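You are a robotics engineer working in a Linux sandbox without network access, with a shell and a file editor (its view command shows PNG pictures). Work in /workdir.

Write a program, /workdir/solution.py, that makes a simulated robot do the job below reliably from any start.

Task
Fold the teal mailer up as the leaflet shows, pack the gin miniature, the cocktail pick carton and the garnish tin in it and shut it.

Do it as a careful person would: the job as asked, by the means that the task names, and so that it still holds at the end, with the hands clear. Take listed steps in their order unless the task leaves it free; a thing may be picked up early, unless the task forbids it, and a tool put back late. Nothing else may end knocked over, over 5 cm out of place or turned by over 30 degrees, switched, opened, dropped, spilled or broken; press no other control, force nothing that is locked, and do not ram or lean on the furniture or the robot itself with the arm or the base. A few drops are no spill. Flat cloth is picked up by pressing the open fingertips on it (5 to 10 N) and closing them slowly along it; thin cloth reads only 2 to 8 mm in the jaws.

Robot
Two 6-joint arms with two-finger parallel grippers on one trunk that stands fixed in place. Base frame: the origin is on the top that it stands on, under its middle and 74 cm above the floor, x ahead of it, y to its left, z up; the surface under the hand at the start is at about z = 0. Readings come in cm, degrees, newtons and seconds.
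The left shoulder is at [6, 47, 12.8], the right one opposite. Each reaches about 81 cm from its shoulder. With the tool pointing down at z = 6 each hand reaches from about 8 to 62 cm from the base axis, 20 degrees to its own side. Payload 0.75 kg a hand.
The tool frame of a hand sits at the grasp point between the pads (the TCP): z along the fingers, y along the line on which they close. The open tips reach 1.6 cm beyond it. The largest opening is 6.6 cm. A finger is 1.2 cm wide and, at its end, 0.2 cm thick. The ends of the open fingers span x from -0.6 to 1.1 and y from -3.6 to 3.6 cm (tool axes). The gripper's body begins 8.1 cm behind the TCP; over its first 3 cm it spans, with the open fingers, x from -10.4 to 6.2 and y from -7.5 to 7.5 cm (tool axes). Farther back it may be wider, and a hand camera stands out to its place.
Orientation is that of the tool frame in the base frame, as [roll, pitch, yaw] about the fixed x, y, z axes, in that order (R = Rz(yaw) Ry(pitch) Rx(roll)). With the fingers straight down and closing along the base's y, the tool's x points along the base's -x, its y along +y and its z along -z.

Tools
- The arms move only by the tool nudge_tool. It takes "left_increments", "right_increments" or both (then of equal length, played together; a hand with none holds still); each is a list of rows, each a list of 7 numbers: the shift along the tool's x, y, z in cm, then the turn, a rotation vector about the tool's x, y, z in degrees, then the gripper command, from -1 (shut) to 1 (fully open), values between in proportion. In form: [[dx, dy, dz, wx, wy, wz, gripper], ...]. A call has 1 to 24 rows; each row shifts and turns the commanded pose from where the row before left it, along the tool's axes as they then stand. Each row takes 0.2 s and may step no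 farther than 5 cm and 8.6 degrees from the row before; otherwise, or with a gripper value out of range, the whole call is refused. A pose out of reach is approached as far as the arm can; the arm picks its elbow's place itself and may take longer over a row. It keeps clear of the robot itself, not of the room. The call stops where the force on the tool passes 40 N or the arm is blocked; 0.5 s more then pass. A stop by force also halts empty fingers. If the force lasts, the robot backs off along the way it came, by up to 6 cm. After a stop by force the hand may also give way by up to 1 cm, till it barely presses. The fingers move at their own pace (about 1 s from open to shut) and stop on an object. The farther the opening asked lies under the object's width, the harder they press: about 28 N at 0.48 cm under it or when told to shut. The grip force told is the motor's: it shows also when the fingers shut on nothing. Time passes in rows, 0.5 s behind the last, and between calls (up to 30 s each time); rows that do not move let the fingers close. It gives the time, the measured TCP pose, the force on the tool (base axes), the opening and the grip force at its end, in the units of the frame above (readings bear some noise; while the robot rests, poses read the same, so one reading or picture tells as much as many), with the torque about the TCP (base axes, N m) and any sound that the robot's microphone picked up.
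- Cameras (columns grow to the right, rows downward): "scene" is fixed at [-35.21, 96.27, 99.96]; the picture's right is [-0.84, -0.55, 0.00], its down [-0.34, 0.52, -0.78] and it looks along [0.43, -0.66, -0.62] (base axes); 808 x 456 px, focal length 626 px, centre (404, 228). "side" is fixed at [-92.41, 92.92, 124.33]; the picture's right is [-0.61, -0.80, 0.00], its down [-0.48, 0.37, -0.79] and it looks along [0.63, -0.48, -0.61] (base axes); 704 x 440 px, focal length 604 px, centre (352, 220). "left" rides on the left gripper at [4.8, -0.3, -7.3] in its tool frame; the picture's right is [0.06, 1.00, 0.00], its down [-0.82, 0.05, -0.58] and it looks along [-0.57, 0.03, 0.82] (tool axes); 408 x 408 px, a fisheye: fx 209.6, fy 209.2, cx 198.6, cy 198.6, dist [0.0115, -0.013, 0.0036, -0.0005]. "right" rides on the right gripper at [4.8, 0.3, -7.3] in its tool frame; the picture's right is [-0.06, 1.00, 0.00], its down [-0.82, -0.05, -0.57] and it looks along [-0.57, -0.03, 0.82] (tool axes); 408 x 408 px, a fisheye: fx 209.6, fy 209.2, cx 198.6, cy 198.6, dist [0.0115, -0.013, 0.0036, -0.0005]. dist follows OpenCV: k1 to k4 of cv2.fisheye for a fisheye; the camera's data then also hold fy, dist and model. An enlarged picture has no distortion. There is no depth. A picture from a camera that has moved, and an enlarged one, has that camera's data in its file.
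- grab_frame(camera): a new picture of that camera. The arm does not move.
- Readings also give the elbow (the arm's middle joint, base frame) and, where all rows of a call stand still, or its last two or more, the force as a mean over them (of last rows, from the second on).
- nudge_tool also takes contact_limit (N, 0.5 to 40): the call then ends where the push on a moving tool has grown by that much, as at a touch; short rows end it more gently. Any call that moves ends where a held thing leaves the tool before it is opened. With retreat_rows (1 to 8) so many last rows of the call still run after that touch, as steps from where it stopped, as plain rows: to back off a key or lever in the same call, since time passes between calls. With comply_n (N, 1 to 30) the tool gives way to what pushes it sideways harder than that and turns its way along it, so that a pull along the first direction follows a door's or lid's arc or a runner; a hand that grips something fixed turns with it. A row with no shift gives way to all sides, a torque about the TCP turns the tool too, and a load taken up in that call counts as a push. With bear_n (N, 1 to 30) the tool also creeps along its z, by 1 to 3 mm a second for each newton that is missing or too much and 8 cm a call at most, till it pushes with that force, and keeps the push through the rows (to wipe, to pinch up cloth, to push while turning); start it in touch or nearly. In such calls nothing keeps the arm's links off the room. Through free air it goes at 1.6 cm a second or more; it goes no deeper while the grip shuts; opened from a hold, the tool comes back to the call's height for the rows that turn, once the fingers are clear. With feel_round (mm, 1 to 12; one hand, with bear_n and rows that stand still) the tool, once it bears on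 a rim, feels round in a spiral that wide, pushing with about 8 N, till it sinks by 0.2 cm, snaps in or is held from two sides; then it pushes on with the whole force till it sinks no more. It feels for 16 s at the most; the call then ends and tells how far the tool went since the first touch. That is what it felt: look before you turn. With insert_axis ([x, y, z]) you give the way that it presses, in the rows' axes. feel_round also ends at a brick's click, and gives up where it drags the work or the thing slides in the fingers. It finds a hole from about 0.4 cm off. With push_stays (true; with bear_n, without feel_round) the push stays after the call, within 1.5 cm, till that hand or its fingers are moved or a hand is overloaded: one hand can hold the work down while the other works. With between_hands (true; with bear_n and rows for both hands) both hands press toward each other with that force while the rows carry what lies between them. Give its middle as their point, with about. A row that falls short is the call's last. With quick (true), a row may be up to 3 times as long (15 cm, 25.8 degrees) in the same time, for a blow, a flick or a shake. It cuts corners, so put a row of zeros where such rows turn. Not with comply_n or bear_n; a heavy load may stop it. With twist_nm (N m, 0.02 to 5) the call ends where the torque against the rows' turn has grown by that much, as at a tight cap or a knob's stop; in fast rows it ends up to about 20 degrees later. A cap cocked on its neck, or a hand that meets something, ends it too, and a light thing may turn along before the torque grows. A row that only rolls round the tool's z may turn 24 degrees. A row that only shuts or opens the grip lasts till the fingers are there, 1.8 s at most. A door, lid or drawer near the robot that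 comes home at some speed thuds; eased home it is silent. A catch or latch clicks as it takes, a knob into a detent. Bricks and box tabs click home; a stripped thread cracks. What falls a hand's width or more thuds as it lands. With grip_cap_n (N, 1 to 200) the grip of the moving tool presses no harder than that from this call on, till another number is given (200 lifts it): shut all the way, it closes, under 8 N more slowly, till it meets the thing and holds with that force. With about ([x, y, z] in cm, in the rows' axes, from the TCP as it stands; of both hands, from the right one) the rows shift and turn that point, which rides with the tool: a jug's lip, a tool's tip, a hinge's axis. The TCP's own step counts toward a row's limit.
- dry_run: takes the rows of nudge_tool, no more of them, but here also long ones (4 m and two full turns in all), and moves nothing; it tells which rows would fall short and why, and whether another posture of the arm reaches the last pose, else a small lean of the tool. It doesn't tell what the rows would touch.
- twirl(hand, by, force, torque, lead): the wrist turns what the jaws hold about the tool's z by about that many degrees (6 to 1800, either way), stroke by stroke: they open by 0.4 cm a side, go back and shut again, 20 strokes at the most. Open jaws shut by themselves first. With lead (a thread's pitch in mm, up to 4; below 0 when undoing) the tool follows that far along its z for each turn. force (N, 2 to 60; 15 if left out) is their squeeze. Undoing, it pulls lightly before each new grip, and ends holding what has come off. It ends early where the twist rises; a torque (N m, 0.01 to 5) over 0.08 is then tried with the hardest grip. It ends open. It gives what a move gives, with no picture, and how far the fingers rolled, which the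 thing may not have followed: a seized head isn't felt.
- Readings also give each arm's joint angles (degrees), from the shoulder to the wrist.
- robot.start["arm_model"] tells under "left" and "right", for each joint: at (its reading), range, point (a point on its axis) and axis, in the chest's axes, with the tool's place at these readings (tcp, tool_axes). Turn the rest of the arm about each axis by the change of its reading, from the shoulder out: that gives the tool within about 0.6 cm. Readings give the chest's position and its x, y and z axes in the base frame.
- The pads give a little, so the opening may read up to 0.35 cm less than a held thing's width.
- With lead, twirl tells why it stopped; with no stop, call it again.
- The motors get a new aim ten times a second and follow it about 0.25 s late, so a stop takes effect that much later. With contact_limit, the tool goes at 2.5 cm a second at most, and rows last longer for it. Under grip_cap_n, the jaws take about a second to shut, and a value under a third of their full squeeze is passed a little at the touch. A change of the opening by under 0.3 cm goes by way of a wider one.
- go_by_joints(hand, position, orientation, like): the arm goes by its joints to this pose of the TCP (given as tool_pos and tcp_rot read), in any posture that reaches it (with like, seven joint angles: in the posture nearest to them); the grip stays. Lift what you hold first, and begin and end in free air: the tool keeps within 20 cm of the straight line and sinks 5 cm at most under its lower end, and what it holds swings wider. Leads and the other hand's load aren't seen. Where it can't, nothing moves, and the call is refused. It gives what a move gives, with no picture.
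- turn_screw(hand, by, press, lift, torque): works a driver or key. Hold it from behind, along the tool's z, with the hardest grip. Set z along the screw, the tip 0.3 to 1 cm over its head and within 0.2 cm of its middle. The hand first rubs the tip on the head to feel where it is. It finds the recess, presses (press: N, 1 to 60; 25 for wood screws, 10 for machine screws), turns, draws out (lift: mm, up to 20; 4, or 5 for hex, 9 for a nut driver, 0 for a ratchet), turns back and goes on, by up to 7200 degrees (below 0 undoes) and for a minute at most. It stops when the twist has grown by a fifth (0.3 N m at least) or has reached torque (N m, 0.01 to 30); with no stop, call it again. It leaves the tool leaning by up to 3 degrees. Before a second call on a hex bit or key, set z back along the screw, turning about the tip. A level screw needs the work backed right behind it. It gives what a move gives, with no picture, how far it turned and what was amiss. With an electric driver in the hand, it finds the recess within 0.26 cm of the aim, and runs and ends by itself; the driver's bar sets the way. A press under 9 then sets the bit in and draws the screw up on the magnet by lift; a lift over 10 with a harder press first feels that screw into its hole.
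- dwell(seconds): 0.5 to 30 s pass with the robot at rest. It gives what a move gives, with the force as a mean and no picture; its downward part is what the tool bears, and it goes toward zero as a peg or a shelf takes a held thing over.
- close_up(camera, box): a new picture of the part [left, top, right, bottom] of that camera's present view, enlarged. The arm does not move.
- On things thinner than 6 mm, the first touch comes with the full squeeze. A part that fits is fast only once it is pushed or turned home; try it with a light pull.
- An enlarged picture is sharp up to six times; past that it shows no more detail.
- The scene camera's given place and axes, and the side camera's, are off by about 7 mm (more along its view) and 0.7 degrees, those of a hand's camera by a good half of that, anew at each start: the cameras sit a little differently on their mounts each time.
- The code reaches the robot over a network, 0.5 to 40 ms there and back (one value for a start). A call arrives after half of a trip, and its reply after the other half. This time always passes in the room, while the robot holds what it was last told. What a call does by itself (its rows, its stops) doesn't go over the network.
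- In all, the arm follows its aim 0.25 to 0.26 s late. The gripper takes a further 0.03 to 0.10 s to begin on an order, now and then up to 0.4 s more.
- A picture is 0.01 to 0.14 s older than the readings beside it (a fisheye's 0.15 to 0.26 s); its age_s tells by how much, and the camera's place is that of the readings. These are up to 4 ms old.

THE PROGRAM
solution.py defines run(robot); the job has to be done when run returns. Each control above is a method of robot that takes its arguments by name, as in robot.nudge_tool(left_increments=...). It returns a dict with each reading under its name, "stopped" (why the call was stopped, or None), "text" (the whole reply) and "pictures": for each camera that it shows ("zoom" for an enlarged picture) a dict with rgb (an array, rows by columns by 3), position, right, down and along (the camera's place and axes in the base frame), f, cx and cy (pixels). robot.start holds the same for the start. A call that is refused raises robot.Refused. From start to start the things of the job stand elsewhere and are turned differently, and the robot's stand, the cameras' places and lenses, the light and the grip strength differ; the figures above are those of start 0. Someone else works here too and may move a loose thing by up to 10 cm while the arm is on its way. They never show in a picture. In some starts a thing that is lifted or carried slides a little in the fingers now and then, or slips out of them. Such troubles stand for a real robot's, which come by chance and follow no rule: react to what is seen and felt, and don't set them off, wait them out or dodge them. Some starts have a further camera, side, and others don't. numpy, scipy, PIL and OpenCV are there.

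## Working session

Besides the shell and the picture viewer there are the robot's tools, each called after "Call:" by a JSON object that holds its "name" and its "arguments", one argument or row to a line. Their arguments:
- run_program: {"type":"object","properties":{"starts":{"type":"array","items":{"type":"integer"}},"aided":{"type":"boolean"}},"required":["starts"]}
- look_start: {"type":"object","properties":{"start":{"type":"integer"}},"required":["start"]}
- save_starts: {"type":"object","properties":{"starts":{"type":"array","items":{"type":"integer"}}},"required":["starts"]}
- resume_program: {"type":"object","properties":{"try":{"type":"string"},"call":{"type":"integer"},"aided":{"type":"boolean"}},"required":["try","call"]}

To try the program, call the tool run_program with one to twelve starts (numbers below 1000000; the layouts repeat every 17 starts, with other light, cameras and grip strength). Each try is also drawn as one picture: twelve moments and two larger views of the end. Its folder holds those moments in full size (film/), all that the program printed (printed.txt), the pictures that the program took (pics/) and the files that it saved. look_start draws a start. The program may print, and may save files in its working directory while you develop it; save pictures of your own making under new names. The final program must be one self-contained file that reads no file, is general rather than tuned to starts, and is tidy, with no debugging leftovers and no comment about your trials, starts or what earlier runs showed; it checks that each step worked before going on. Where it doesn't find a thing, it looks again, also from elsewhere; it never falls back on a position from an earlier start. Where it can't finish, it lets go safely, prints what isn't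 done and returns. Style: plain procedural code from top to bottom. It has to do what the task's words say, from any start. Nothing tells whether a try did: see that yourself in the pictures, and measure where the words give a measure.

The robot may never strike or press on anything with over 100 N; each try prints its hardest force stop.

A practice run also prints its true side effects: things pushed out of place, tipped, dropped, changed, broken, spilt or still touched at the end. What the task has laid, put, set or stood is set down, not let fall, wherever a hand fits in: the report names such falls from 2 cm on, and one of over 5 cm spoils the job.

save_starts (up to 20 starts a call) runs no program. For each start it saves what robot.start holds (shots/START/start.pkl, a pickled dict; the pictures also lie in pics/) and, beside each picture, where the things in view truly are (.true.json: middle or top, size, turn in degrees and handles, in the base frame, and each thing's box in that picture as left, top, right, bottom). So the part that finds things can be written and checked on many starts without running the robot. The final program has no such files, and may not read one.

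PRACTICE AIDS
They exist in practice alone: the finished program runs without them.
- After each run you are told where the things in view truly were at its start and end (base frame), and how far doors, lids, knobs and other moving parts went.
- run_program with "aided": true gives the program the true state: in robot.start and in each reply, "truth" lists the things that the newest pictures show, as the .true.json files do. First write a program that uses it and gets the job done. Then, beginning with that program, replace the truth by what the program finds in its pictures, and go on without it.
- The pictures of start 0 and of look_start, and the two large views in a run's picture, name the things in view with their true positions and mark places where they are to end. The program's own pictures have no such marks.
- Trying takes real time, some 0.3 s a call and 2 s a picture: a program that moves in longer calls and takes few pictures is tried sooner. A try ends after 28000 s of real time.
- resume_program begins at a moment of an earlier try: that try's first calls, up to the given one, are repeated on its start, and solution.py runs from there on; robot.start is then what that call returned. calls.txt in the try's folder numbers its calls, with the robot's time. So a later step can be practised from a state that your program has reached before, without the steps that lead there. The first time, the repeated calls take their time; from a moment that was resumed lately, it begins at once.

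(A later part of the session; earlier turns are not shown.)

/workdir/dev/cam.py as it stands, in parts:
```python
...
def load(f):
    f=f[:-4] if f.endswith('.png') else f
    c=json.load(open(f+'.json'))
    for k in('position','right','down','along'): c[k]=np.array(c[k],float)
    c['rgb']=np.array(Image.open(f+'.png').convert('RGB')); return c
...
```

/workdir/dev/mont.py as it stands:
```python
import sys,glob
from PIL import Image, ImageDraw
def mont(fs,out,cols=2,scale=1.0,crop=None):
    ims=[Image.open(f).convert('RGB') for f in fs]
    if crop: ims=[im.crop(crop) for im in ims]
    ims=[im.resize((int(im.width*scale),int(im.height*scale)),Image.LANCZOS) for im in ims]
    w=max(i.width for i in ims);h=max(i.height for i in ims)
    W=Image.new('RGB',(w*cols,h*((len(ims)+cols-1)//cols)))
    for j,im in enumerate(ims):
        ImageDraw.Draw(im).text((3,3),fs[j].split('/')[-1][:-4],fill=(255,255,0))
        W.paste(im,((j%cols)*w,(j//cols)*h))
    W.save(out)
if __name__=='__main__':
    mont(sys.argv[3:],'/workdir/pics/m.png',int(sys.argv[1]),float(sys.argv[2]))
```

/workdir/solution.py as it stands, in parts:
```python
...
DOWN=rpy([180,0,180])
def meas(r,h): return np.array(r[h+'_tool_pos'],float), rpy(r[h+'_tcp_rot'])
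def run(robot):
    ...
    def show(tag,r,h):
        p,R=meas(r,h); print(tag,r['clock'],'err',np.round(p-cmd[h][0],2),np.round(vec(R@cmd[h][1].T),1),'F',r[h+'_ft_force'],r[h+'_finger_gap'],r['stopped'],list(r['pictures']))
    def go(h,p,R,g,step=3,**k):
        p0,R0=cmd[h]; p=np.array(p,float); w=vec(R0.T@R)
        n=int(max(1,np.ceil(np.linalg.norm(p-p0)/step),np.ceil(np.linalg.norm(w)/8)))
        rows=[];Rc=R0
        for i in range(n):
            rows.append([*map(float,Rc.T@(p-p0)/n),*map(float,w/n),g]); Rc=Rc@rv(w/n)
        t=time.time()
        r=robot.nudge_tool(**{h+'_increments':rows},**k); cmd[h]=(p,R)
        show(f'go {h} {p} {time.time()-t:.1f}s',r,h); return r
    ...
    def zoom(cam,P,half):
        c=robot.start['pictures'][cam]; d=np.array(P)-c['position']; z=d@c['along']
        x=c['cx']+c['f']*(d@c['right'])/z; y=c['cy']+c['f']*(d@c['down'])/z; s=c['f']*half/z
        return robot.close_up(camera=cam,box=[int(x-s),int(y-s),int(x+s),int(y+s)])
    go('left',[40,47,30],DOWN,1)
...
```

View /workdir/pics/m.png

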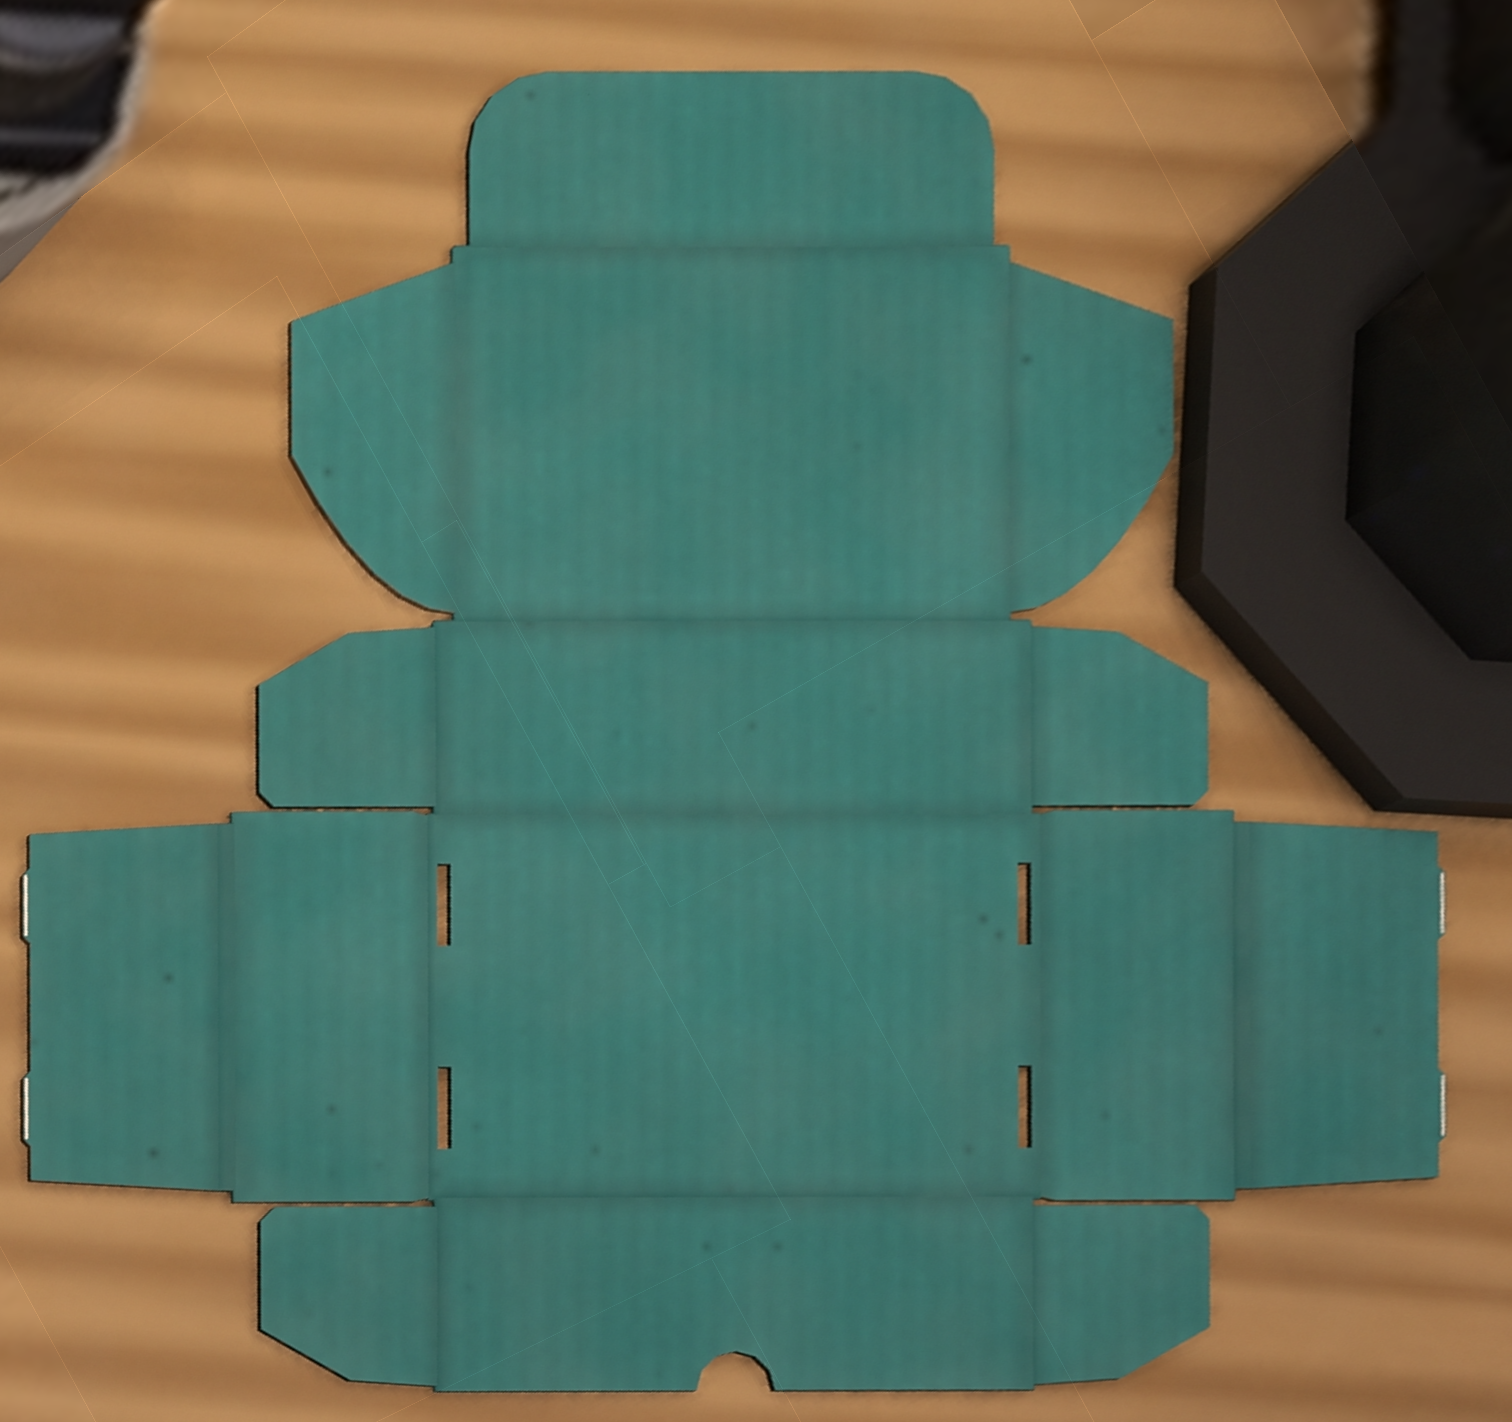

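```bash
cd /workdir; cat > dev/lib.py <<'E'
import numpy as np, time, pickle
from scipy.spatial.transform import Rotation as Rot
np.set_printoptions(precision=2,suppress=True,linewidth=200)
def rpy(a): return Rot.from_euler('xyz',a,degrees=True).as_matrix()
def rv(v): return Rot.from_rotvec(v,degrees=True).as_matrix()
def vec(R): return Rot.from_matrix(R).as_rotvec(degrees=True)
def A(*a): return np.array(a,float)
def unit(v): v=np.asarray(v,float); return v/np.linalg.norm(v)
def Rz(a): return rv([0,0,a])
def tool(z,y):
    z=unit(z); y=unit(np.asarray(y,float)-z*(z@np.asarray(y,float))); return np.stack([np.cross(y,z),y,z],1)
DOWN=rpy([180,0,180])
H=('left','right')
def meas(r,h): return np.array(r[h+'_tool_pos'],float), rpy(r[h+'_tcp_rot'])
class S: pass
LOG=[]
def init(robot,cmd=None):
    S.robot=robot; S.r=robot.start; S.T={}
    S.cmd=cmd or {h:(*meas(S.r,h),1.0) for h in H}
    S.n=0; S.cams={}
    note(S.r)
def note(r):
    for t in r.get('truth',[]) or []: S.T[t['name'].replace('teal mailer ','')]=t
    for k,c in r.get('pictures',{}).items(): S.cams[k]=c
    S.r=r
    LOG.append(({k:v for k,v in r.items() if k not in('pictures','text')},dict(S.cmd)))
def call(name,**k):
    r=getattr(S.robot,name)(**k); S.n+=1; note(r); return r
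def seg(a,b,step=4,turn=8,n=1):
    w=vec(a[1].T@b[1]); d=np.asarray(b[0],float)-a[0]
    n=int(max(n,np.ceil(np.linalg.norm(d)/step-1e-6),np.ceil(np.linalg.norm(w)/turn-1e-6)))
    return [(a[0]+d*(i/n),a[1]@rv(w*(i/n)),b[2]) for i in range(1,n+1)]
def path(h,pts,step=4,turn=8):
    out=[]; a=S.cmd[h]
    for b in pts:
        b=(np.asarray(b[0],float),a[1] if b[1] is None else b[1],a[2] if b[2] is None else b[2])
        out+=seg(a,b,step,turn); a=b
    return out
def play(paths,**k):
    n=max(len(p) for p in paths.values())
    paths={h:p+[p[-1]]*(n-len(p)) for h,p in paths.items()}
    for i in range(0,n,24):
        args={}
        for h,p in paths.items():
            a=S.cmd[h]; rows=[]
            for b in p[i:i+24]:
                rows.append([*map(float,a[1].T@(b[0]-a[0])),*map(float,vec(a[1].T@b[1])),float(b[2])]); a=b
            args[h+'_increments']=rows
        for h,p in paths.items(): S.cmd[h]=p[i:i+24][-1]
        r=call('nudge_tool',**args,**k)
        if r['stopped']:
            print('  STOP',S.n,r['stopped'][:260])
            for h in paths: S.cmd[h]=(*meas(r,h),S.cmd[h][2])
            return r
    return r
def go(h,p,R=None,g=None,step=4,turn=8,**k):
    return play({h:path(h,[(p,R,g)],step,turn)},**k)
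def grip(h,g,**k): return go(h,S.cmd[h][0],None,g,**k)
def settle(h,p,R=None,tol=0.1,n=3,gain=0.8):
    for i in range(n):
        e=np.asarray(p)-meas(S.r,h)[0]
        if np.linalg.norm(e)<tol: break
        go(h,S.cmd[h][0]+gain*e)
def show(tag,hs=H):
    s=f'{tag} #{S.n} t={S.r["clock"]}'
    for h in hs:
        p,R=meas(S.r,h); s+=f' |{h[0]} {p} e{p-S.cmd[h][0]} F{np.round(S.r[h+"_ft_force"]).astype(int)} g{S.r[h+"_finger_gap"]}'
    print(s)
def zoom(cam,P,half):
    c=S.cams[cam]; d=np.array(P)-c['position']; z=d@c['along']
    x=c['cx']+c['f']*(d@c['right'])/z; y=c['cy']+c['f']*(d@c['down'])/z; s=c['f']*half/z
    hh,w=c['rgb'].shape[:2]
    return call('close_up',camera=cam,box=[max(0,int(x-s)),max(0,int(y-s)),min(w,int(x+s)),min(hh,int(y+s))])
def frame():
    t=S.T['teal mailer']; return A(*t['centre'][:2],0),Rz(t['yaw'])
SHORT={'front wall':'F','back wall':'B','lid':'L','tuck flap':'T'}
for a in('left','right'):
    for b,c in(('front ear','fe'),('back ear','be'),('outer wall','o'),('wall top','t'),('inner wall','i'),('lid wing','w')): SHORT[a+' '+b]=a[0]+c
def angles(all=False):
    T={t['name'].replace('teal mailer ',''):t for t in S.r.get('truth',[])}
    s=' '.join(f'{SHORT[n]}={T[n]["now"]:.0f}' for n in SHORT if n in T and (all or abs(T[n]['now'])>0.6))
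    m=T.get('teal mailer')
    return s+(f' M{m["centre"]} y{m["yaw"]} t{m["tilt"]}' if m else '')
def dump(): pickle.dump(LOG,open('log.pkl','wb'))
E
cat > dev/e2.py <<'E'
def run(robot):
    init(robot)
    c=S.cams['scene']
    # silhouettes
    P=A(24,-24,14); d=unit(P-c['position']); 
    side=unit(np.cross(d,[0,0,1])); dn=np.cross(d,side); dn=dn*np.sign(-dn[2])
    for g in (1,-1):
        go('right',P,tool(dn,side*np.sign(side[1])),g); grip('right',g); zoom('scene',P-dn*4,8); show('a',['right'])
    for g in (-1,1):
        go('right',P,tool(dn,d*np.sign(d[1])),g); grip('right',g); zoom('scene',P-dn*4,8); show('a',['right'])
    go('right',[30,-20,15],DOWN,1)
    O,M=frame()
    call('grab_frame',camera='scene'); print(angles(True))
    Rl=M@Rz(-90)@DOWN
    go('left',O+A(0,0,10),Rl,1); go('left',O+A(0,0,2.2)); go('left',O+A(0,0,1.2),step=.5); show('press',['left']); print(angles(True))
    go('left',O+A(3,0,1.2),step=1); show('drag',['left']); print(angles())
    call('grab_frame',camera='scene'); print(angles())
    go('left',O+A(3,-7,1.2),step=1); show('drag',['left'])
    call('grab_frame',camera='scene'); print(angles())
    go('left',O+A(3,-7,1.2),Rz(-10)@Rl,turn=3); show('drag',['left'])
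    call('grab_frame',camera='scene'); print(angles())
    dump()
E
cat > dev/mk.sh <<'E'
#!/bin/bash
cd /workdir; cat dev/lib.py "$@" > solution.py; python3 -m py_compile solution.py
E
chmod +x dev/mk.sh; dev/mk.sh dev/e2.py
```

```text
(no output)
```

Call:
{"name": "run_program", "arguments": {
  "starts": [3],
  "aided": true
}}

```text
start 3: the program crashed; ended at 3 s after 3 calls; force stops 0; side effects: none; picture: runs/004_start3/film.png
truly, at the start (base frame, cm): teal mailer middle [25.8, 7.5, 0.1], turned 99.0 degrees; gin miniature middle [4.6, -26.3, 1.0], turned 116.0 degrees; teal mailer inside top [25.4, 7.5, 0.2], turned 99.0 degrees; cocktail pick carton middle [12.7, 31.3, 0.9], turned -95.0 degrees; garnish tin middle [26.5, 34.9, 0.9], turned -164.0 degrees; teal mailer left outer wall middle [27.5, -3.7, 0.1], turned to -0.0 degrees (shut 90.0, open 0.0); teal mailer left front ear middle [35.2, -1.8, 0.1], turned to -0.0 degrees (shut 90.0, open 0.0); teal mailer left wall top middle [27.9, -6.6, 0.1], turned to 0.0 degrees (shut 90.0, open 0.0); teal mailer front wall middle [33.7, 8.7, 0.1], turned to 0.0 degrees (shut 90.0, open 0.0); teal mailer left inner wall middle [28.3, -9.4, 0.1], turned to 0.0 degrees (shut 90.0, open 0.0); teal mailer left back ear middle [19.6, -4.2, 0.1], turned to 0.0 degrees (shut 90.0, open 0.0); teal mailer back wall middle [17.8, 6.3, 0.1], turned to -0.0 degrees (shut 90.0, open 0.0); teal mailer left lid wing middle [11.3, -4.5, 0.1], turned to 0.0 degrees (shut 90.0, open 0.0); teal mailer right front ear middle [32.0, 19.3, 0.1], turned to -0.0 degrees (shut 90.0, open 0.0); teal mailer right outer wall middle [24.1, 18.7, 0.1], turned to -0.0 degrees (shut 90.0, open 0.0); teal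 mailer lid middle [10.0, 5.1, 0.1], turned to -0.0 degrees (shut 90.0, open 0.0)
truly, at the end (base frame, cm): teal mailer middle [25.8, 7.5, 0.1], turned 99.0 degrees; gin miniature middle [4.6, -26.3, 1.0], turned 116.0 degrees; teal mailer inside top [25.4, 7.5, 0.2], turned 99.0 degrees; cocktail pick carton middle [12.7, 31.3, 0.9], turned -95.0 degrees; garnish tin middle [26.5, 34.9, 0.9], turned -164.0 degrees; teal mailer left inner wall middle [28.3, -9.4, 0.1], turned to 0.0 degrees (shut 90.0, open 0.0); teal mailer left wall top middle [27.9, -6.6, 0.1], turned to 0.0 degrees (shut 90.0, open 0.0); teal mailer left outer wall middle [27.5, -3.7, 0.1], turned to -0.0 degrees (shut 90.0, open 0.0); teal mailer left back ear middle [19.6, -4.2, 0.1], turned to 0.0 degrees (shut 90.0, open 0.0); teal mailer left lid wing middle [11.3, -4.5, 0.1], turned to 0.0 degrees (shut 90.0, open 0.0); teal mailer left front ear middle [35.2, -1.8, 0.1], turned to -0.0 degrees (shut 90.0, open 0.0); teal mailer back wall middle [17.8, 6.3, 0.1], turned to -0.0 degrees (shut 90.0, open 0.0); teal mailer lid middle [10.0, 5.1, 0.1], turned to -0.0 degrees (shut 90.0, open 0.0); teal mailer right inner wall middle [23.2, 24.4, 0.1], turned to 0.0 degrees (shut 90.0, open 0.0); teal mailer front wall middle [33.7, 8.7, 0.1], turned to 0.0 degrees (shut 90.0, open 0.0); teal mailer right wall top middle [23.6, 21.6, 0.1], turned to 0.0 degrees (shut 90.0, open 0.0)
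truly, parts that move: teal mailer left outer wall turns from 90 (shut) to 0 (open) degrees: -0 at the start, -0 to -0 on the way, -0 at the end; teal mailer left front ear turns from 90 (shut) to 0 (open) degrees: -0 at the start, -0 to -0 on the way, -0 at the end; teal mailer left wall top turns from 90 (shut) to 0 (open) degrees: 0 at the start, 0 to 0 on the way, 0 at the end; teal mailer front wall turns from 90 (shut) to 0 (open) degrees: 0 at the start, 0 to 0 on the way, 0 at the end; teal mailer left inner wall turns from 90 (shut) to 0 (open) degrees: 0 at the start, 0 to 0 on the way, 0 at the end; teal mailer left back ear turns from 90 (shut) to 0 (open) degrees: 0 at the start, 0 to 0 on the way, 0 at the end; teal mailer back wall turns from 90 (shut) to 0 (open) degrees: -0 at the start, -0 to -0 on the way, -0 at the end; teal mailer left lid wing turns from 90 (shut) to 0 (open) degrees: 0 at the start, 0 to 0 on the way, 0 at the end
Traceback (most recent call last):
  File "solution.py", line 92, in run
    go('right',P,tool(dn,side*np.sign(side[1])),g); grip('right',g); zoom('scene',P-dn*4,8); show('a',['right'])
                                                                                             ~~~~^^^^^^^^^^^^^^^
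  File "solution.py", line 65, in show
    s=f'{tag} #{S.n} t={S.r["clock"]}'
                        ~~~^^^^^^^^^
KeyError: 'clock'
```

```bash
cd /workdir; python3 - <<'E'
s=open('dev/lib.py').read()
s=s.replace("    S.r=r\n    LOG.append(({k:v for k,v in r.items() if k not in('pictures','text')},dict(S.cmd)))","    S.r={**S.r,**r}\n    LOG.append(({k:v for k,v in S.r.items() if k not in('pictures','text')},dict(S.cmd)))")
open('dev/lib.py','w').write(s)
E
dev/mk.sh dev/e2.py
```

```text
(no output)
```

Call:
{"name": "run_program", "arguments": {
  "starts": [3],
  "aided": true
}}

```text
start 3: the program ran to its end; ended at 23 s after 23 calls; force stops 0; side effects: kit box is still touched; picture: runs/005_start3/film.png
truly, at the start (base frame, cm): teal mailer middle [25.8, 7.5, 0.1], turned 99.0 degrees; gin miniature middle [4.6, -26.3, 1.0], turned 116.0 degrees; teal mailer inside top [25.4, 7.5, 0.2], turned 99.0 degrees; cocktail pick carton middle [12.7, 31.3, 0.9], turned -95.0 degrees; garnish tin middle [26.5, 34.9, 0.9], turned -164.0 degrees; teal mailer left outer wall middle [27.5, -3.7, 0.1], turned to -0.0 degrees (shut 90.0, open 0.0); teal mailer left front ear middle [35.2, -1.8, 0.1], turned to -0.0 degrees (shut 90.0, open 0.0); teal mailer left wall top middle [27.9, -6.6, 0.1], turned to 0.0 degrees (shut 90.0, open 0.0); teal mailer front wall middle [33.7, 8.7, 0.1], turned to 0.0 degrees (shut 90.0, open 0.0); teal mailer left inner wall middle [28.3, -9.4, 0.1], turned to 0.0 degrees (shut 90.0, open 0.0); teal mailer left back ear middle [19.6, -4.2, 0.1], turned to 0.0 degrees (shut 90.0, open 0.0); teal mailer back wall middle [17.8, 6.3, 0.1], turned to -0.0 degrees (shut 90.0, open 0.0); teal mailer left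 lid wing middle [11.3, -4.5, 0.1], turned to 0.0 degrees (shut 90.0, open 0.0); teal mailer right front ear middle [32.0, 19.3, 0.1], turned to -0.0 degrees (shut 90.0, open 0.0); teal mailer right outer wall middle [24.1, 18.7, 0.1], turned to -0.0 degrees (shut 90.0, open 0.0); teal mailer lid middle [10.0, 5.1, 0.1], turned to -0.0 degrees (shut 90.0, open 0.0)
truly, at the end (base frame, cm): teal mailer middle [28.9, 1.6, 0.1], turned 97.0 degrees; gin miniature middle [4.6, -26.3, 1.0], turned 116.0 degrees; teal mailer inside top [28.5, 1.6, 0.2], turned 97.0 degrees; cocktail pick carton middle [12.7, 31.3, 0.9], turned -95.0 degrees; garnish tin middle [26.5, 34.9, 0.9], turned -164.0 degrees; teal mailer back wall middle [20.9, 0.7, 0.1], turned to 0.0 degrees (shut 90.0, open 0.0); teal mailer front wall middle [36.8, 2.6, 0.1], turned to 0.2 degrees (shut 90.0, open 0.0); teal mailer left outer wall middle [30.2, -9.6, 0.1], turned to 0.0 degrees (shut 90.0, open 0.0); teal mailer left back ear middle [22.3, -9.9, 0.1], turned to 0.0 degrees (shut 90.0, open 0.0); teal mailer right outer wall middle [27.5, 12.8, 0.1], turned to 0.1 degrees (shut 90.0, open 0.0); teal mailer left front ear middle [38.0, -8.0, 0.1], turned to 0.0 degrees (shut 90.0, open 0.0); teal mailer left wall top middle [30.6, -12.5, 0.1], turned to -0.0 degrees (shut 90.0, open 0.0); teal mailer right back ear middle [19.8, 11.3, 0.1], turned to 0.0 degrees (shut 90.0, open 0.0); teal mailer right front ear middle [35.5, 13.2, 0.1], turned to 0.0 degrees (shut 90.0, open 0.0); teal mailer right wall top middle [27.2, 15.8, 0.1], turned to 0.0 degrees (shut 90.0, open 0.0); teal mailer lid middle [13.0, -0.3, 0.1], turned to 0.0 degrees (shut 90.0, open 0.0)
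truly, parts that move: teal mailer left outer wall turns from 90 (shut) to 0 (open) degrees: -0 at the start, -0 to -0 on the way, 0 at the end; teal mailer left front ear turns from 90 (shut) to 0 (open) degrees: -0 at the start, -0 to -0 on the way, 0 at the end; teal mailer left wall top turns from 90 (shut) to 0 (open) degrees: 0 at the start, 0 to 0 on the way, -0 at the end; teal mailer front wall turns from 90 (shut) to 0 (open) degrees: 0 at the start, 0 to 0.2 on the way, 0.2 at the end; teal mailer left inner wall turns from 90 (shut) to 0 (open) degrees: 0 at the start, 0 to 0 on the way, 0 at the end; teal mailer left back ear turns from 90 (shut) to 0 (open) degrees: 0 at the start, 0 to 0 on the way, 0 at the end; teal mailer back wall turns from 90 (shut) to 0 (open) degrees: -0 at the start, -0 to -0 on the way, 0 at the end; teal mailer left lid wing turns from 90 (shut) to 0 (open) degrees: 0 at the start, 0 to 0 on the way, 0 at the end
a #3 t=2.7 |r [ 24.02 -23.86  13.9 ] e[ 0.02  0.14 -0.1 ] F[ 2  8 -2] g6.58
a #6 t=5.0 |r [ 24.01 -23.93  13.9 ] e[ 0.01  0.07 -0.1 ] F[2 7 0] g0.0
a #9 t=8.7 |r [ 23.99 -23.99  13.92] e[-0.01  0.01 -0.08] F[ 0  6 -2] g0.0
a #12 t=11.0 |r [ 23.98 -24.01  13.94] e[-0.02 -0.01 -0.06] F[ 1  1 -2] g6.61
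F=0 B=-0 L=-0 lfe=-0 lbe=0 lo=-0 lt=0 li=0 lw=0 rt=0 ri=0 M[25.8, 7.5, 0.1] y99.0 t0
press #17 t=18.2 |l [26.16  7.57  1.71] e[0.36 0.07 0.51] F[ 0  0 13] g6.61
F=0 B=0 L=-0 lfe=0 lbe=0 lo=0 lt=-0 rfe=0 rbe=0 ro=0 rt=-0 M[25.8, 7.5, 0.1] y99.0 t0
drag #18 t=19.4 |l [28.27  7.3   1.75] e[-0.53 -0.2   0.55] F[-9  6 10] g6.61
 M[27.7, 7.2, 0.1] y99.0 t0
 M[27.7, 7.2, 0.1] y99.0 t0
drag #20 t=21.3 |l [29.46  1.    1.7 ] e[0.66 0.5  0.5 ] F[-5 13 10] g6.61
 M[28.8, 1.8, 0.1] y97.0 t0
drag #22 t=22.7 |l [28.98  0.69  1.69] e[0.18 0.19 0.49] F[-6 10  9] g6.61
 M[28.9, 1.6, 0.1] y97.0 t0
```

```bash
cd /workdir; python3 dev/mont.py 2 1 $(ls runs/005_start3/pics/*zoom.png) $(ls runs/005_start3/pics/*scene.png | tail -2)
```

```text
(no output)
```

View /workdir/pics/m.png

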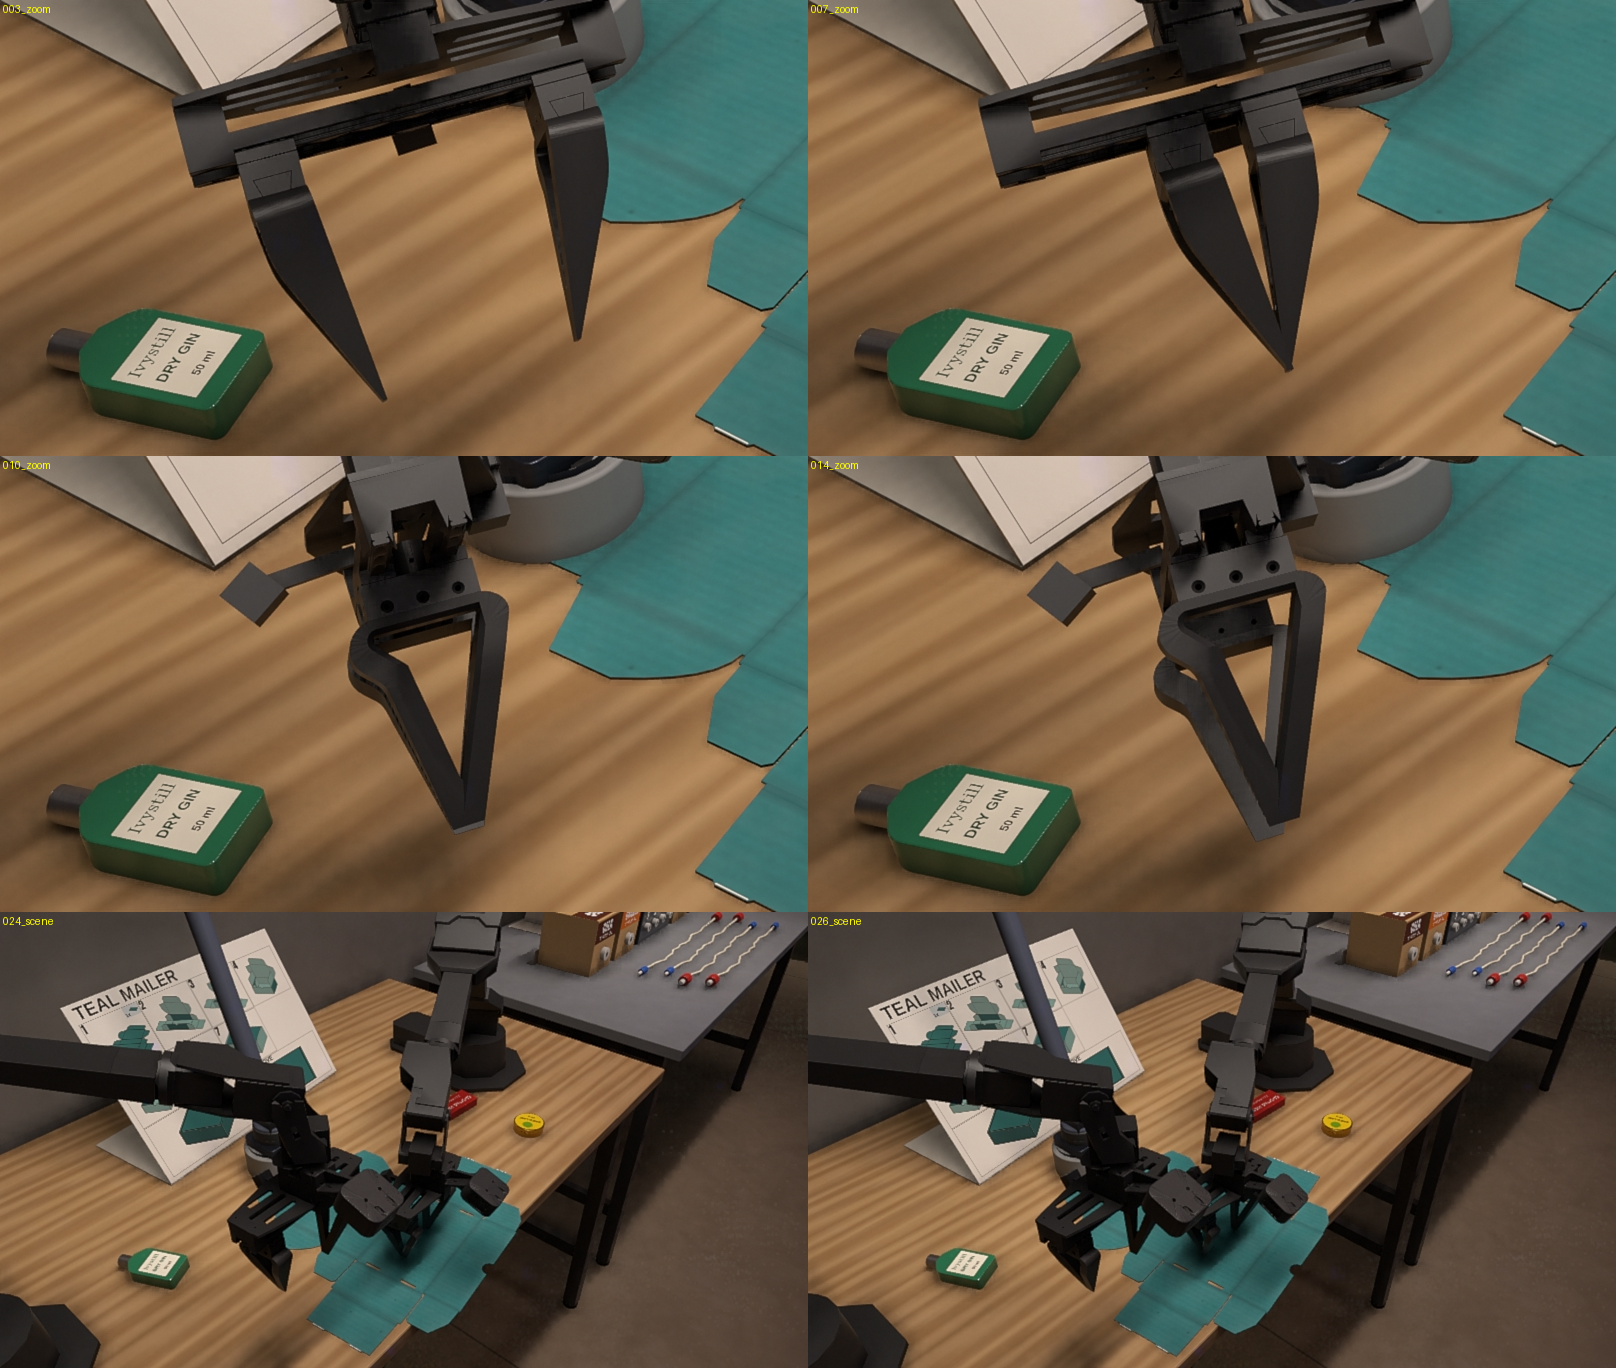

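```bash
cd /workdir; cat >> dev/lib.py <<'E'
def resume(robot,cmd):
    init(robot,cmd)
def gapof(g): return 3.3*(g+1)
def tipoff(g,s): return A(0.1,s*gapof(g)/2,1.6)
def lean(d,e,sx=1):
    """approach along horizontal direction d, e degrees below the horizontal; closing axis in that vertical plane"""
    d=unit(d); z=d*np.cos(np.radians(e))-A(0,0,1)*np.sin(np.radians(e)); x=sx*np.cross(A(0,0,1),d)
    return np.stack([x,np.cross(z,x),z],1)
E
cat > dev/res.py <<'E'
import sys,pickle,numpy as np
L=pickle.load(open(f'/workdir/runs/{sys.argv[1]}/log.pkl','rb'))
i=int(sys.argv[2]) if len(sys.argv)>2 else -1
c=L[i][1]
print('CMD0={'+','.join(f"'{h}':(np.array({np.asarray(c[h][0]).tolist()}),np.array({c[h][1].tolist()}),{c[h][2]})" for h in c)+'}')
E
python3 dev/res.py 005_start3 > dev/cmd0.py
cat > dev/e3.py <<'E'
def run(robot):
    init(robot,CMD0)
    call('grab_frame',camera='scene')
    O,M=frame(); U,V=M[:,0],M[:,1]
    R=lean(U,50,1); s=-1 if R[2,1]>0 else 1
    off=R@tipoff(1,s)
    def tip(u,v,z): return O+M@A(u,v,z)-off
    go('right',[30,-25,15]); go('right',tip(-22,0,6),R,1); show('a',['right'])
    go('right',tip(-21.5,0,1)); go('right',tip(-21.5,0,-0.5),step=.5); show('dn',['right'])
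    for u in (-20.5,-20,-19.5,-19,-18.5):
        go('right',tip(u,0,-0.5)); show(f'in{u}',['right']); print(angles(), M.T@(meas(S.r,'right')[0]+off-O))
    zoom('scene',O+M@A(-19,0,1),5)
    for z in (0,0.5,1,1.5,2,3):
        go('right',tip(-18.5+z*0.2,0,z)); show(f'up{z}',['right']); print(angles(), M.T@(meas(S.r,'right')[0]+off-O))
    zoom('scene',O+M@A(-17,0,1),8)
    dump()
E
dev/mk.sh dev/cmd0.py dev/e3.py
```

```text
(no output)
```

Call:
{"name": "resume_program", "arguments": {
  "try": "005_start3",
  "call": 23,
  "aided": true
}}

```text
start 3: the program ran to its end; ended at 37 s after 18 calls; force stops 3, the hardest at 42 N; side effects: kit box is still touched; picture: runs/006_start3/film.png
truly, at the start (base frame, cm): teal mailer middle [25.8, 7.5, 0.1], turned 99.0 degrees; gin miniature middle [4.6, -26.3, 1.0], turned 116.0 degrees; teal mailer inside top [25.4, 7.5, 0.2], turned 99.0 degrees; cocktail pick carton middle [12.7, 31.3, 0.9], turned -95.0 degrees; garnish tin middle [26.5, 34.9, 0.9], turned -164.0 degrees; teal mailer left outer wall middle [27.5, -3.7, 0.1], turned to -0.0 degrees (shut 90.0, open 0.0); teal mailer left front ear middle [35.2, -1.8, 0.1], turned to -0.0 degrees (shut 90.0, open 0.0); teal mailer left wall top middle [27.9, -6.6, 0.1], turned to 0.0 degrees (shut 90.0, open 0.0); teal mailer front wall middle [33.7, 8.7, 0.1], turned to 0.0 degrees (shut 90.0, open 0.0); teal mailer left inner wall middle [28.3, -9.4, 0.1], turned to 0.0 degrees (shut 90.0, open 0.0); teal mailer left back ear middle [19.6, -4.2, 0.1], turned to 0.0 degrees (shut 90.0, open 0.0); teal mailer back wall middle [17.8, 6.3, 0.1], turned to -0.0 degrees (shut 90.0, open 0.0); teal mailer left lid wing middle [11.3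, -4.5, 0.1], turned to 0.0 degrees (shut 90.0, open 0.0); teal mailer right front ear middle [32.0, 19.3, 0.1], turned to -0.0 degrees (shut 90.0, open 0.0); teal mailer right outer wall middle [24.1, 18.7, 0.1], turned to -0.0 degrees (shut 90.0, open 0.0); teal mailer lid middle [10.0, 5.1, 0.1], turned to -0.0 degrees (shut 90.0, open 0.0)
truly, at the end (base frame, cm): teal mailer middle [28.7, 3.0, 0.1], turned 96.0 degrees; gin miniature middle [4.6, -26.3, 1.0], turned 116.0 degrees; teal mailer inside top [28.3, 3.0, 0.2], turned 96.0 degrees; cocktail pick carton middle [12.7, 31.3, 0.9], turned -95.0 degrees; garnish tin middle [26.5, 34.9, 0.9], turned -164.0 degrees; teal mailer left inner wall middle [30.4, -14.0, 0.1], turned to -0.0 degrees (shut 90.0, open 0.0); teal mailer left wall top middle [30.2, -11.2, 0.1], turned to 0.0 degrees (shut 90.0, open 0.0); teal mailer left outer wall middle [29.9, -8.2, 0.1], turned to 0.0 degrees (shut 90.0, open 0.0); teal mailer back wall middle [20.7, 2.2, 0.1], turned to -0.0 degrees (shut 90.0, open 0.0); teal mailer front wall middle [36.7, 3.8, 0.1], turned to 0.2 degrees (shut 90.0, open 0.0); teal mailer left back ear middle [21.9, -8.4, 0.1], turned to 0.0 degrees (shut 90.0, open 0.0); teal mailer left front ear middle [37.6, -6.8, 0.1], turned to 0.0 degrees (shut 90.0, open 0.0); teal mailer right outer wall middle [27.6, 14.2, 0.1], turned to 0.0 degrees (shut 90.0, open 0.0); teal mailer right back ear middle [19.8, 12.8, 0.1], turned to 0.0 degrees (shut 90.0, open 0.0); teal mailer right front ear middle [35.5, 14.4, 0.1], turned to 0.0 degrees (shut 90.0, open 0.0); teal mailer lid middle [12.8, 1.4, 0.1], turned to 0.0 degrees (shut 90.0, open 0.0)
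truly, parts that move: teal mailer left outer wall turns from 90 (shut) to 0 (open) degrees: -0 at the start, -0 to 0.1 on the way, 0 at the end; teal mailer left front ear turns from 90 (shut) to 0 (open) degrees: -0 at the start, -0 to -0 on the way, 0 at the end; teal mailer left wall top turns from 90 (shut) to 0 (open) degrees: 0 at the start, -0.1 to 0 on the way, 0 at the end; teal mailer front wall turns from 90 (shut) to 0 (open) degrees: 0 at the start, 0 to 0.2 on the way, 0.2 at the end; teal mailer left inner wall turns from 90 (shut) to 0 (open) degrees: 0 at the start, 0 to 0 on the way, -0 at the end; teal mailer left back ear turns from 90 (shut) to 0 (open) degrees: 0 at the start, 0 to 0 on the way, 0 at the end; teal mailer back wall turns from 90 (shut) to 0 (open) degrees: -0 at the start, -0 to -0 on the way, -0 at the end; teal mailer left lid wing turns from 90 (shut) to 0 (open) degrees: 0 at the start, 0 to 0 on the way, 0 at the end
a #3 t=25.5 |r [ 31.49 -18.57  10.19] e[-0.01  0.17  0.84] F[2 2 3] g6.58
dn #5 t=27.5 |r [ 31.65 -17.98   4.24] e[0.21 0.26 1.39] F[-2 -8 17] g6.55
  STOP 6 stopped in row 1 (right hand): the force on the tool passed its limit at 42 N (the readings are from after the stop); the commanded pose is now the measured one
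in-20.5 #6 t=28.6 |r [ 31.74 -17.9    4.28] e[0. 0. 0.] F[-2  0  5] g6.56
 M[28.9, 1.6, 0.1] y97.0 t0 [-21.2   -0.34   0.93]
  STOP 7 stopped in row 1 (right hand): the force on the tool passed its limit at 40 N (the readings are from after the stop); the commanded pose is now the measured one
in-20 #7 t=29.6 |r [ 31.85 -17.47   4.29] e[0. 0. 0.] F[-1 -3  5] g6.57
 M[28.9, 1.6, 0.1] y97.0 t0 [-20.79  -0.5    0.94]
  STOP 8 stopped in row 1 (right hand): the force on the tool passed its limit at 40 N (the readings are from after the stop); the commanded pose is now the measured one
in-19.5 #8 t=30.7 |r [ 32.   -16.94   4.33] e[0. 0. 0.] F[-2 -1  4] g6.59
 M[28.9, 1.6, 0.1] y97.0 t0 [-20.28  -0.72   0.98]
in-19 #9 t=31.4 |r [ 32.13 -15.91   4.4 ] e[ 1.   -0.15  1.55] F[  2 -10  19] g6.52
 M[28.9, 2.4, 0.1] y97.0 t0 [-19.27  -0.97   1.05]
in-18.5 #10 t=32.1 |r [ 32.04 -15.58   4.37] e[ 0.97 -0.32  1.52] F[ -2 -13  18] g6.52
 M[28.9, 2.8, 0.1] y97.0 t0 [-18.93  -0.92   1.02]
up0 #12 t=32.9 |r [ 32.01 -15.5    4.41] e[ 0.94 -0.24  1.06] F[ 0 -7 10] g6.56
 M[28.8, 2.9, 0.1] y97.0 t0 [-18.85  -0.9    1.06]
up0.5 #13 t=33.6 |r [ 31.9  -15.42   4.39] e[ 0.84 -0.26  0.54] F[ 3 -4  8] g6.52
 M[28.8, 2.9, 0.1] y97.0 t0 [-18.76  -0.8    1.04]
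up1 #14 t=34.4 |r [ 31.64 -15.39   4.35] e[ 0.59 -0.33  0.  ] F[ 1 -2  4] g6.54
 M[28.8, 2.9, 0.1] y97.0 t0 [-18.7   -0.55   1.  ]
up1.5 #15 t=35.1 |r [ 31.28 -15.38   4.34] e[ 0.25 -0.42 -0.51] F[ 1 -2 -1] g6.6
 M[28.7, 2.9, 0.1] y96.0 t0 [-18.64  -0.19   0.99]
up2 #16 t=35.8 |r [ 30.97 -15.31   4.37] e[-0.05 -0.45 -0.98] F[-1 -1 -5] g6.6
 M[28.7, 3.0, 0.1] y96.0 t0 [-18.54   0.11   1.02]
up3 #17 t=36.6 |r [ 30.75 -15.09   5.25] e[-0.25 -0.42 -1.1 ] F[ 0  0 -6] g6.6
 M[28.7, 3.0, 0.1] y96.0 t0 [-18.29   0.3    1.9 ]
```

```bash
cd /workdir; d=$(ls -d runs/* | tail -1); python3 dev/mont.py 2 1 $(ls $d/pics/*zoom.png | tail -2)
```

```text
(no output)
```

View /workdir/pics/m.png

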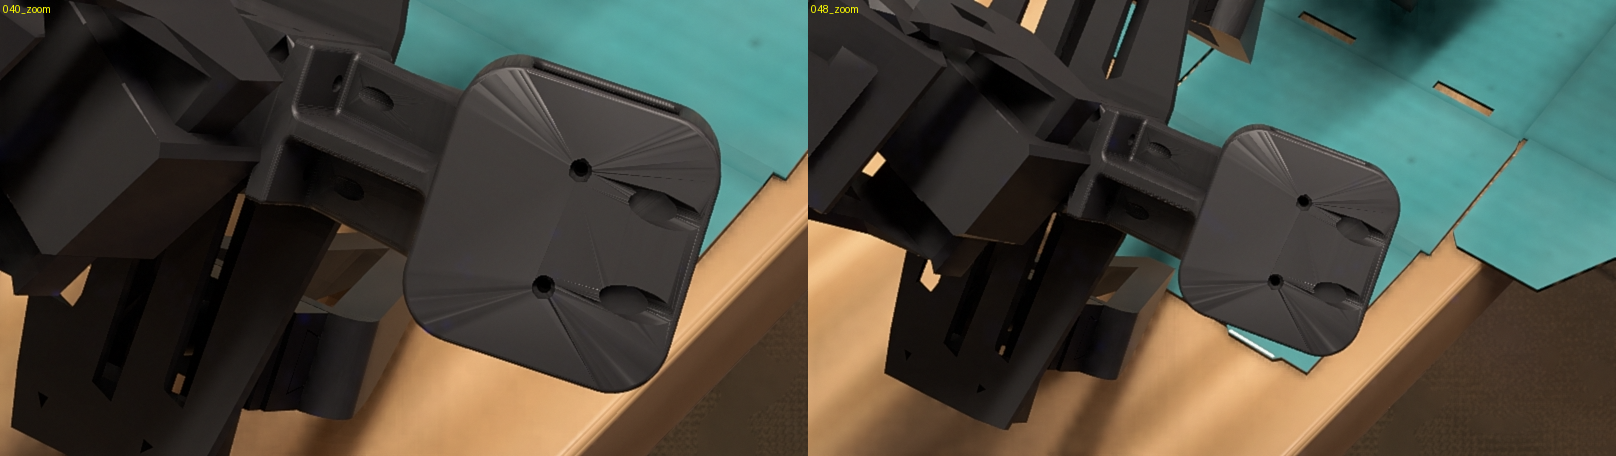

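```bash
cd /workdir; cat > dev/kin.py <<'E'
SIDE={'left':1,'right':-1}
UPPER=np.hypot(30,5.955); BEND=np.degrees(np.arctan2(5.955,30)); FORE=30.0; HAND=20.0
def shoulder(h): return A(6,47*SIDE[h],12.8)
def joints(r,h):
    q=r[h+'_joint angles']; m=-SIDE[h]
    return A(m*q[0],q[1],q[3],m*q[4],q[5],m*q[6])
def chain(h,q):
    """joint points and axes, and the TCP pose"""
    X,Y,Z=np.eye(3); s=shoulder(h)
    R1=rv(Z*q[0]); R2=R1@rv(Y*q[1]); e=s+R2@A(5.955,0,30)
    R3=R2@rv(Y*(q[2]-90)); w=e+R3@X*FORE
    R4=R3@rv(X*q[3]); R5=R4@rv(Y*q[4]); R6=R5@rv(X*q[5])
    R=R6@np.array([[0,0,1.],[0,1,0],[-1,0,0]])@np.diag([-1.,1,1])@np.diag([1.,1,1])
    R=np.stack([R6@Z*-1,R6@Y,R6@X],1)
    return np.array([s,s,e,e,w,w]),np.array([Z,R1@Y,R1@Y,R3@X,R4@Y,R5@X]),w+R6@X*HAND,R
def fk(h,q): return chain(h,q)[2:]
def ik(h,p,R,like=None):
    w=np.asarray(p)-HAND*R[:,2]-shoulder(h); q0=np.degrees(np.arctan2(w[1],w[0])); r=np.hypot(w[0],w[1]); d=np.hypot(r,w[2])
    if d>=UPPER+FORE-0.05: return None
    el=np.degrees(np.arctan2(w[2],r)); a=np.degrees(np.arccos((UPPER**2+d*d-FORE**2)/(2*UPPER*d))); b=np.degrees(np.arccos((FORE**2+d*d-UPPER**2)/(2*FORE*d)))
    q1=90-(el+a)-BEND; q2=(b-el)+90-q1
    R3=Rz(q0)@rv([0,q1+q2-90,0]); R6=np.stack([R[:,2],R[:,1],-R[:,0]],1)
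    import warnings
    with warnings.catch_warnings():
        warnings.simplefilter('ignore'); e=Rot.from_matrix(R3.T@R6).as_euler('XYX',degrees=True)
    wr=lambda x:(x+180)%360-180
    c=[A(q0,q1,q2,*e),A(q0,q1,q2,wr(e[0]+180),-e[1],wr(e[2]+180))]
    if like is None: return min(c,key=lambda q:abs(q[3]))
    return min(c,key=lambda q:np.abs(q-like).max())
LIM=np.array([[-175,175],[-104,70],[2,178],[-175,175],[-105,126],[-175,175]],float)
def margin(q): return -99 if q is None else min((q-LIM[:,0]).min(),(LIM[:,1]-q).min())
E
cat dev/lib.py dev/kin.py > dev/L.py; python3 - <<'E'
import sys; sys.path.insert(0,'/workdir/dev')
from L import *
for f in('005_start3','006_start3'):
  for r,c in pickle.load(open(f'/workdir/runs/{f}/log.pkl','rb'))[::5]:
    for h in H:
        q=joints(r,h); p,R=fk(h,q); pm,Rm=meas(r,h); print(h,q,p-pm,vec(R@Rm.T),ik(h,pm,Rm)-q)
E
```

```text
left [  0.8 -17.6 101.6  -0.   96.5   1. ] [-0.01  0.02 -0.08] [-0.01  0.1  -0.1 ] [-0.04 -0.04 -0.11  0.01  0.05 -0.14]
right [ 64.   40.7  32.6   0.2 107.7  63.9] [ 0.01  0.01 -0.09] [-0.01  0.11  0.05] [ 0.04 -0.05 -0.07 -0.1   0.06  0.06]
left [  0.8 -17.6 101.6  -0.   96.5   1. ] [-0.01  0.01 -0.1 ] [ 0.09  0.1  -0.1 ] [ 0.06 -0.03 -0.16 -0.09  0.09 -0.05]
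right [ 79.2  -2.6 122.6 -42.7  81.  124.2] [ 0.02 -0.02  0.  ] [-0.01  0.09  0.03] [ 0.09  0.05 -0.01 -0.04  0.06  0.16]
left [  0.8 -17.6 101.5  -0.1  96.6   1. ] [-0.01 -0.03 -0.05] [-0.01  0.1  -0.11] [ 0.06 -0.03 -0.08  0.01  0.01 -0.05]
right [ 79.2  -2.7 122.7 -42.7  81.2  34.2] [ 0.03 -0.06  0.01] [-0.09  0.01 -0.1 ] [ 0.09  0.01 -0.01 -0.01 -0.08  0.05]
left [-63.1  19.1  89.1   0.2  72.8 -72.1] [-0.06 -0.01 -0.05] [ 0.01  0.03 -0.06] [ 0.06 -0.   -0.09  0.02  0.08 -0.01]
right [ 48.2   1.3 102.9   0.4  75.5  47.9] [ 0.01 -0.01 -0.03] [-0.02  0.09  0.  ] [ 0.04 -0.06  0.01 -0.05 -0.02  0.06]
left [-63.3  39.   71.8   0.9  68.9 -72.8] [ 0.01 -0.02  0.02] [-0.05  0.1  -0.02] [-0.05 -0.03  0.09  0.12 -0.06 -0.11]
right [ 48.2   1.4 102.7   0.4  75.5  47.9] [-0.01  0.01 -0.06] [-0.04  0.12  0.  ] [ 0.01 -0.1   0.   -0.06 -0.01  0.03]
left [-63.9  39.4  71.2   0.7  69.5 -63.9] [-0.03  0.   -0.06] [-0.02  0.06 -0.05] [ 0.01 -0.02 -0.09  0.06  0.1  -0.06]
right [ 48.2   1.4 102.7   0.4  75.5  47.9] [-0.05 -0.01 -0.04] [-0.04  0.12  0.  ] [-0.01 -0.02 -0.06 -0.06 -0.03  0.  ]
left [-63.9  39.4  71.1   0.8  69.5 -63.5] [-0.    0.03 -0.  ] [ 0.04  0.03 -0.08] [-0.02  0.02 -0.04  0.01 -0.03 -0.1 ]
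right [ 30.3  10.  127.5  63.4  42.7 -25.7] [-0.    0.01  0.01] [ 0.07 -0.07  0.05] [-0.    0.01 -0.02 -0.12 -0.    0.18]
left [-63.9  39.4  71.1   0.8  69.5 -63.5] [-0.03  0.01 -0.01] [ 0.04  0.03 -0.08] [ 0.02 -0.   -0.02  0.01 -0.02 -0.06]
right [ 33.8  10.8 127.7  72.6  37.5 -30.4] [0.02 0.01 0.02] [0.06 0.03 0.03] [ 0.05 -0.03  0.05  0.   -0.1   0.01]
left [-63.9  39.4  71.1   0.8  69.5 -63.5] [-0.01  0.01 -0.01] [ 0.04  0.03 -0.08] [ 0.   -0.02  0.01  0.01 -0.03 -0.08]
right [ 35.   10.6 126.9  67.9  38.  -24.4] [ 0.02  0.02 -0.02] [-0.03 -0.09  0.16] [-0.01 -0.07  0.1   0.11 -0.03  0.07]
```

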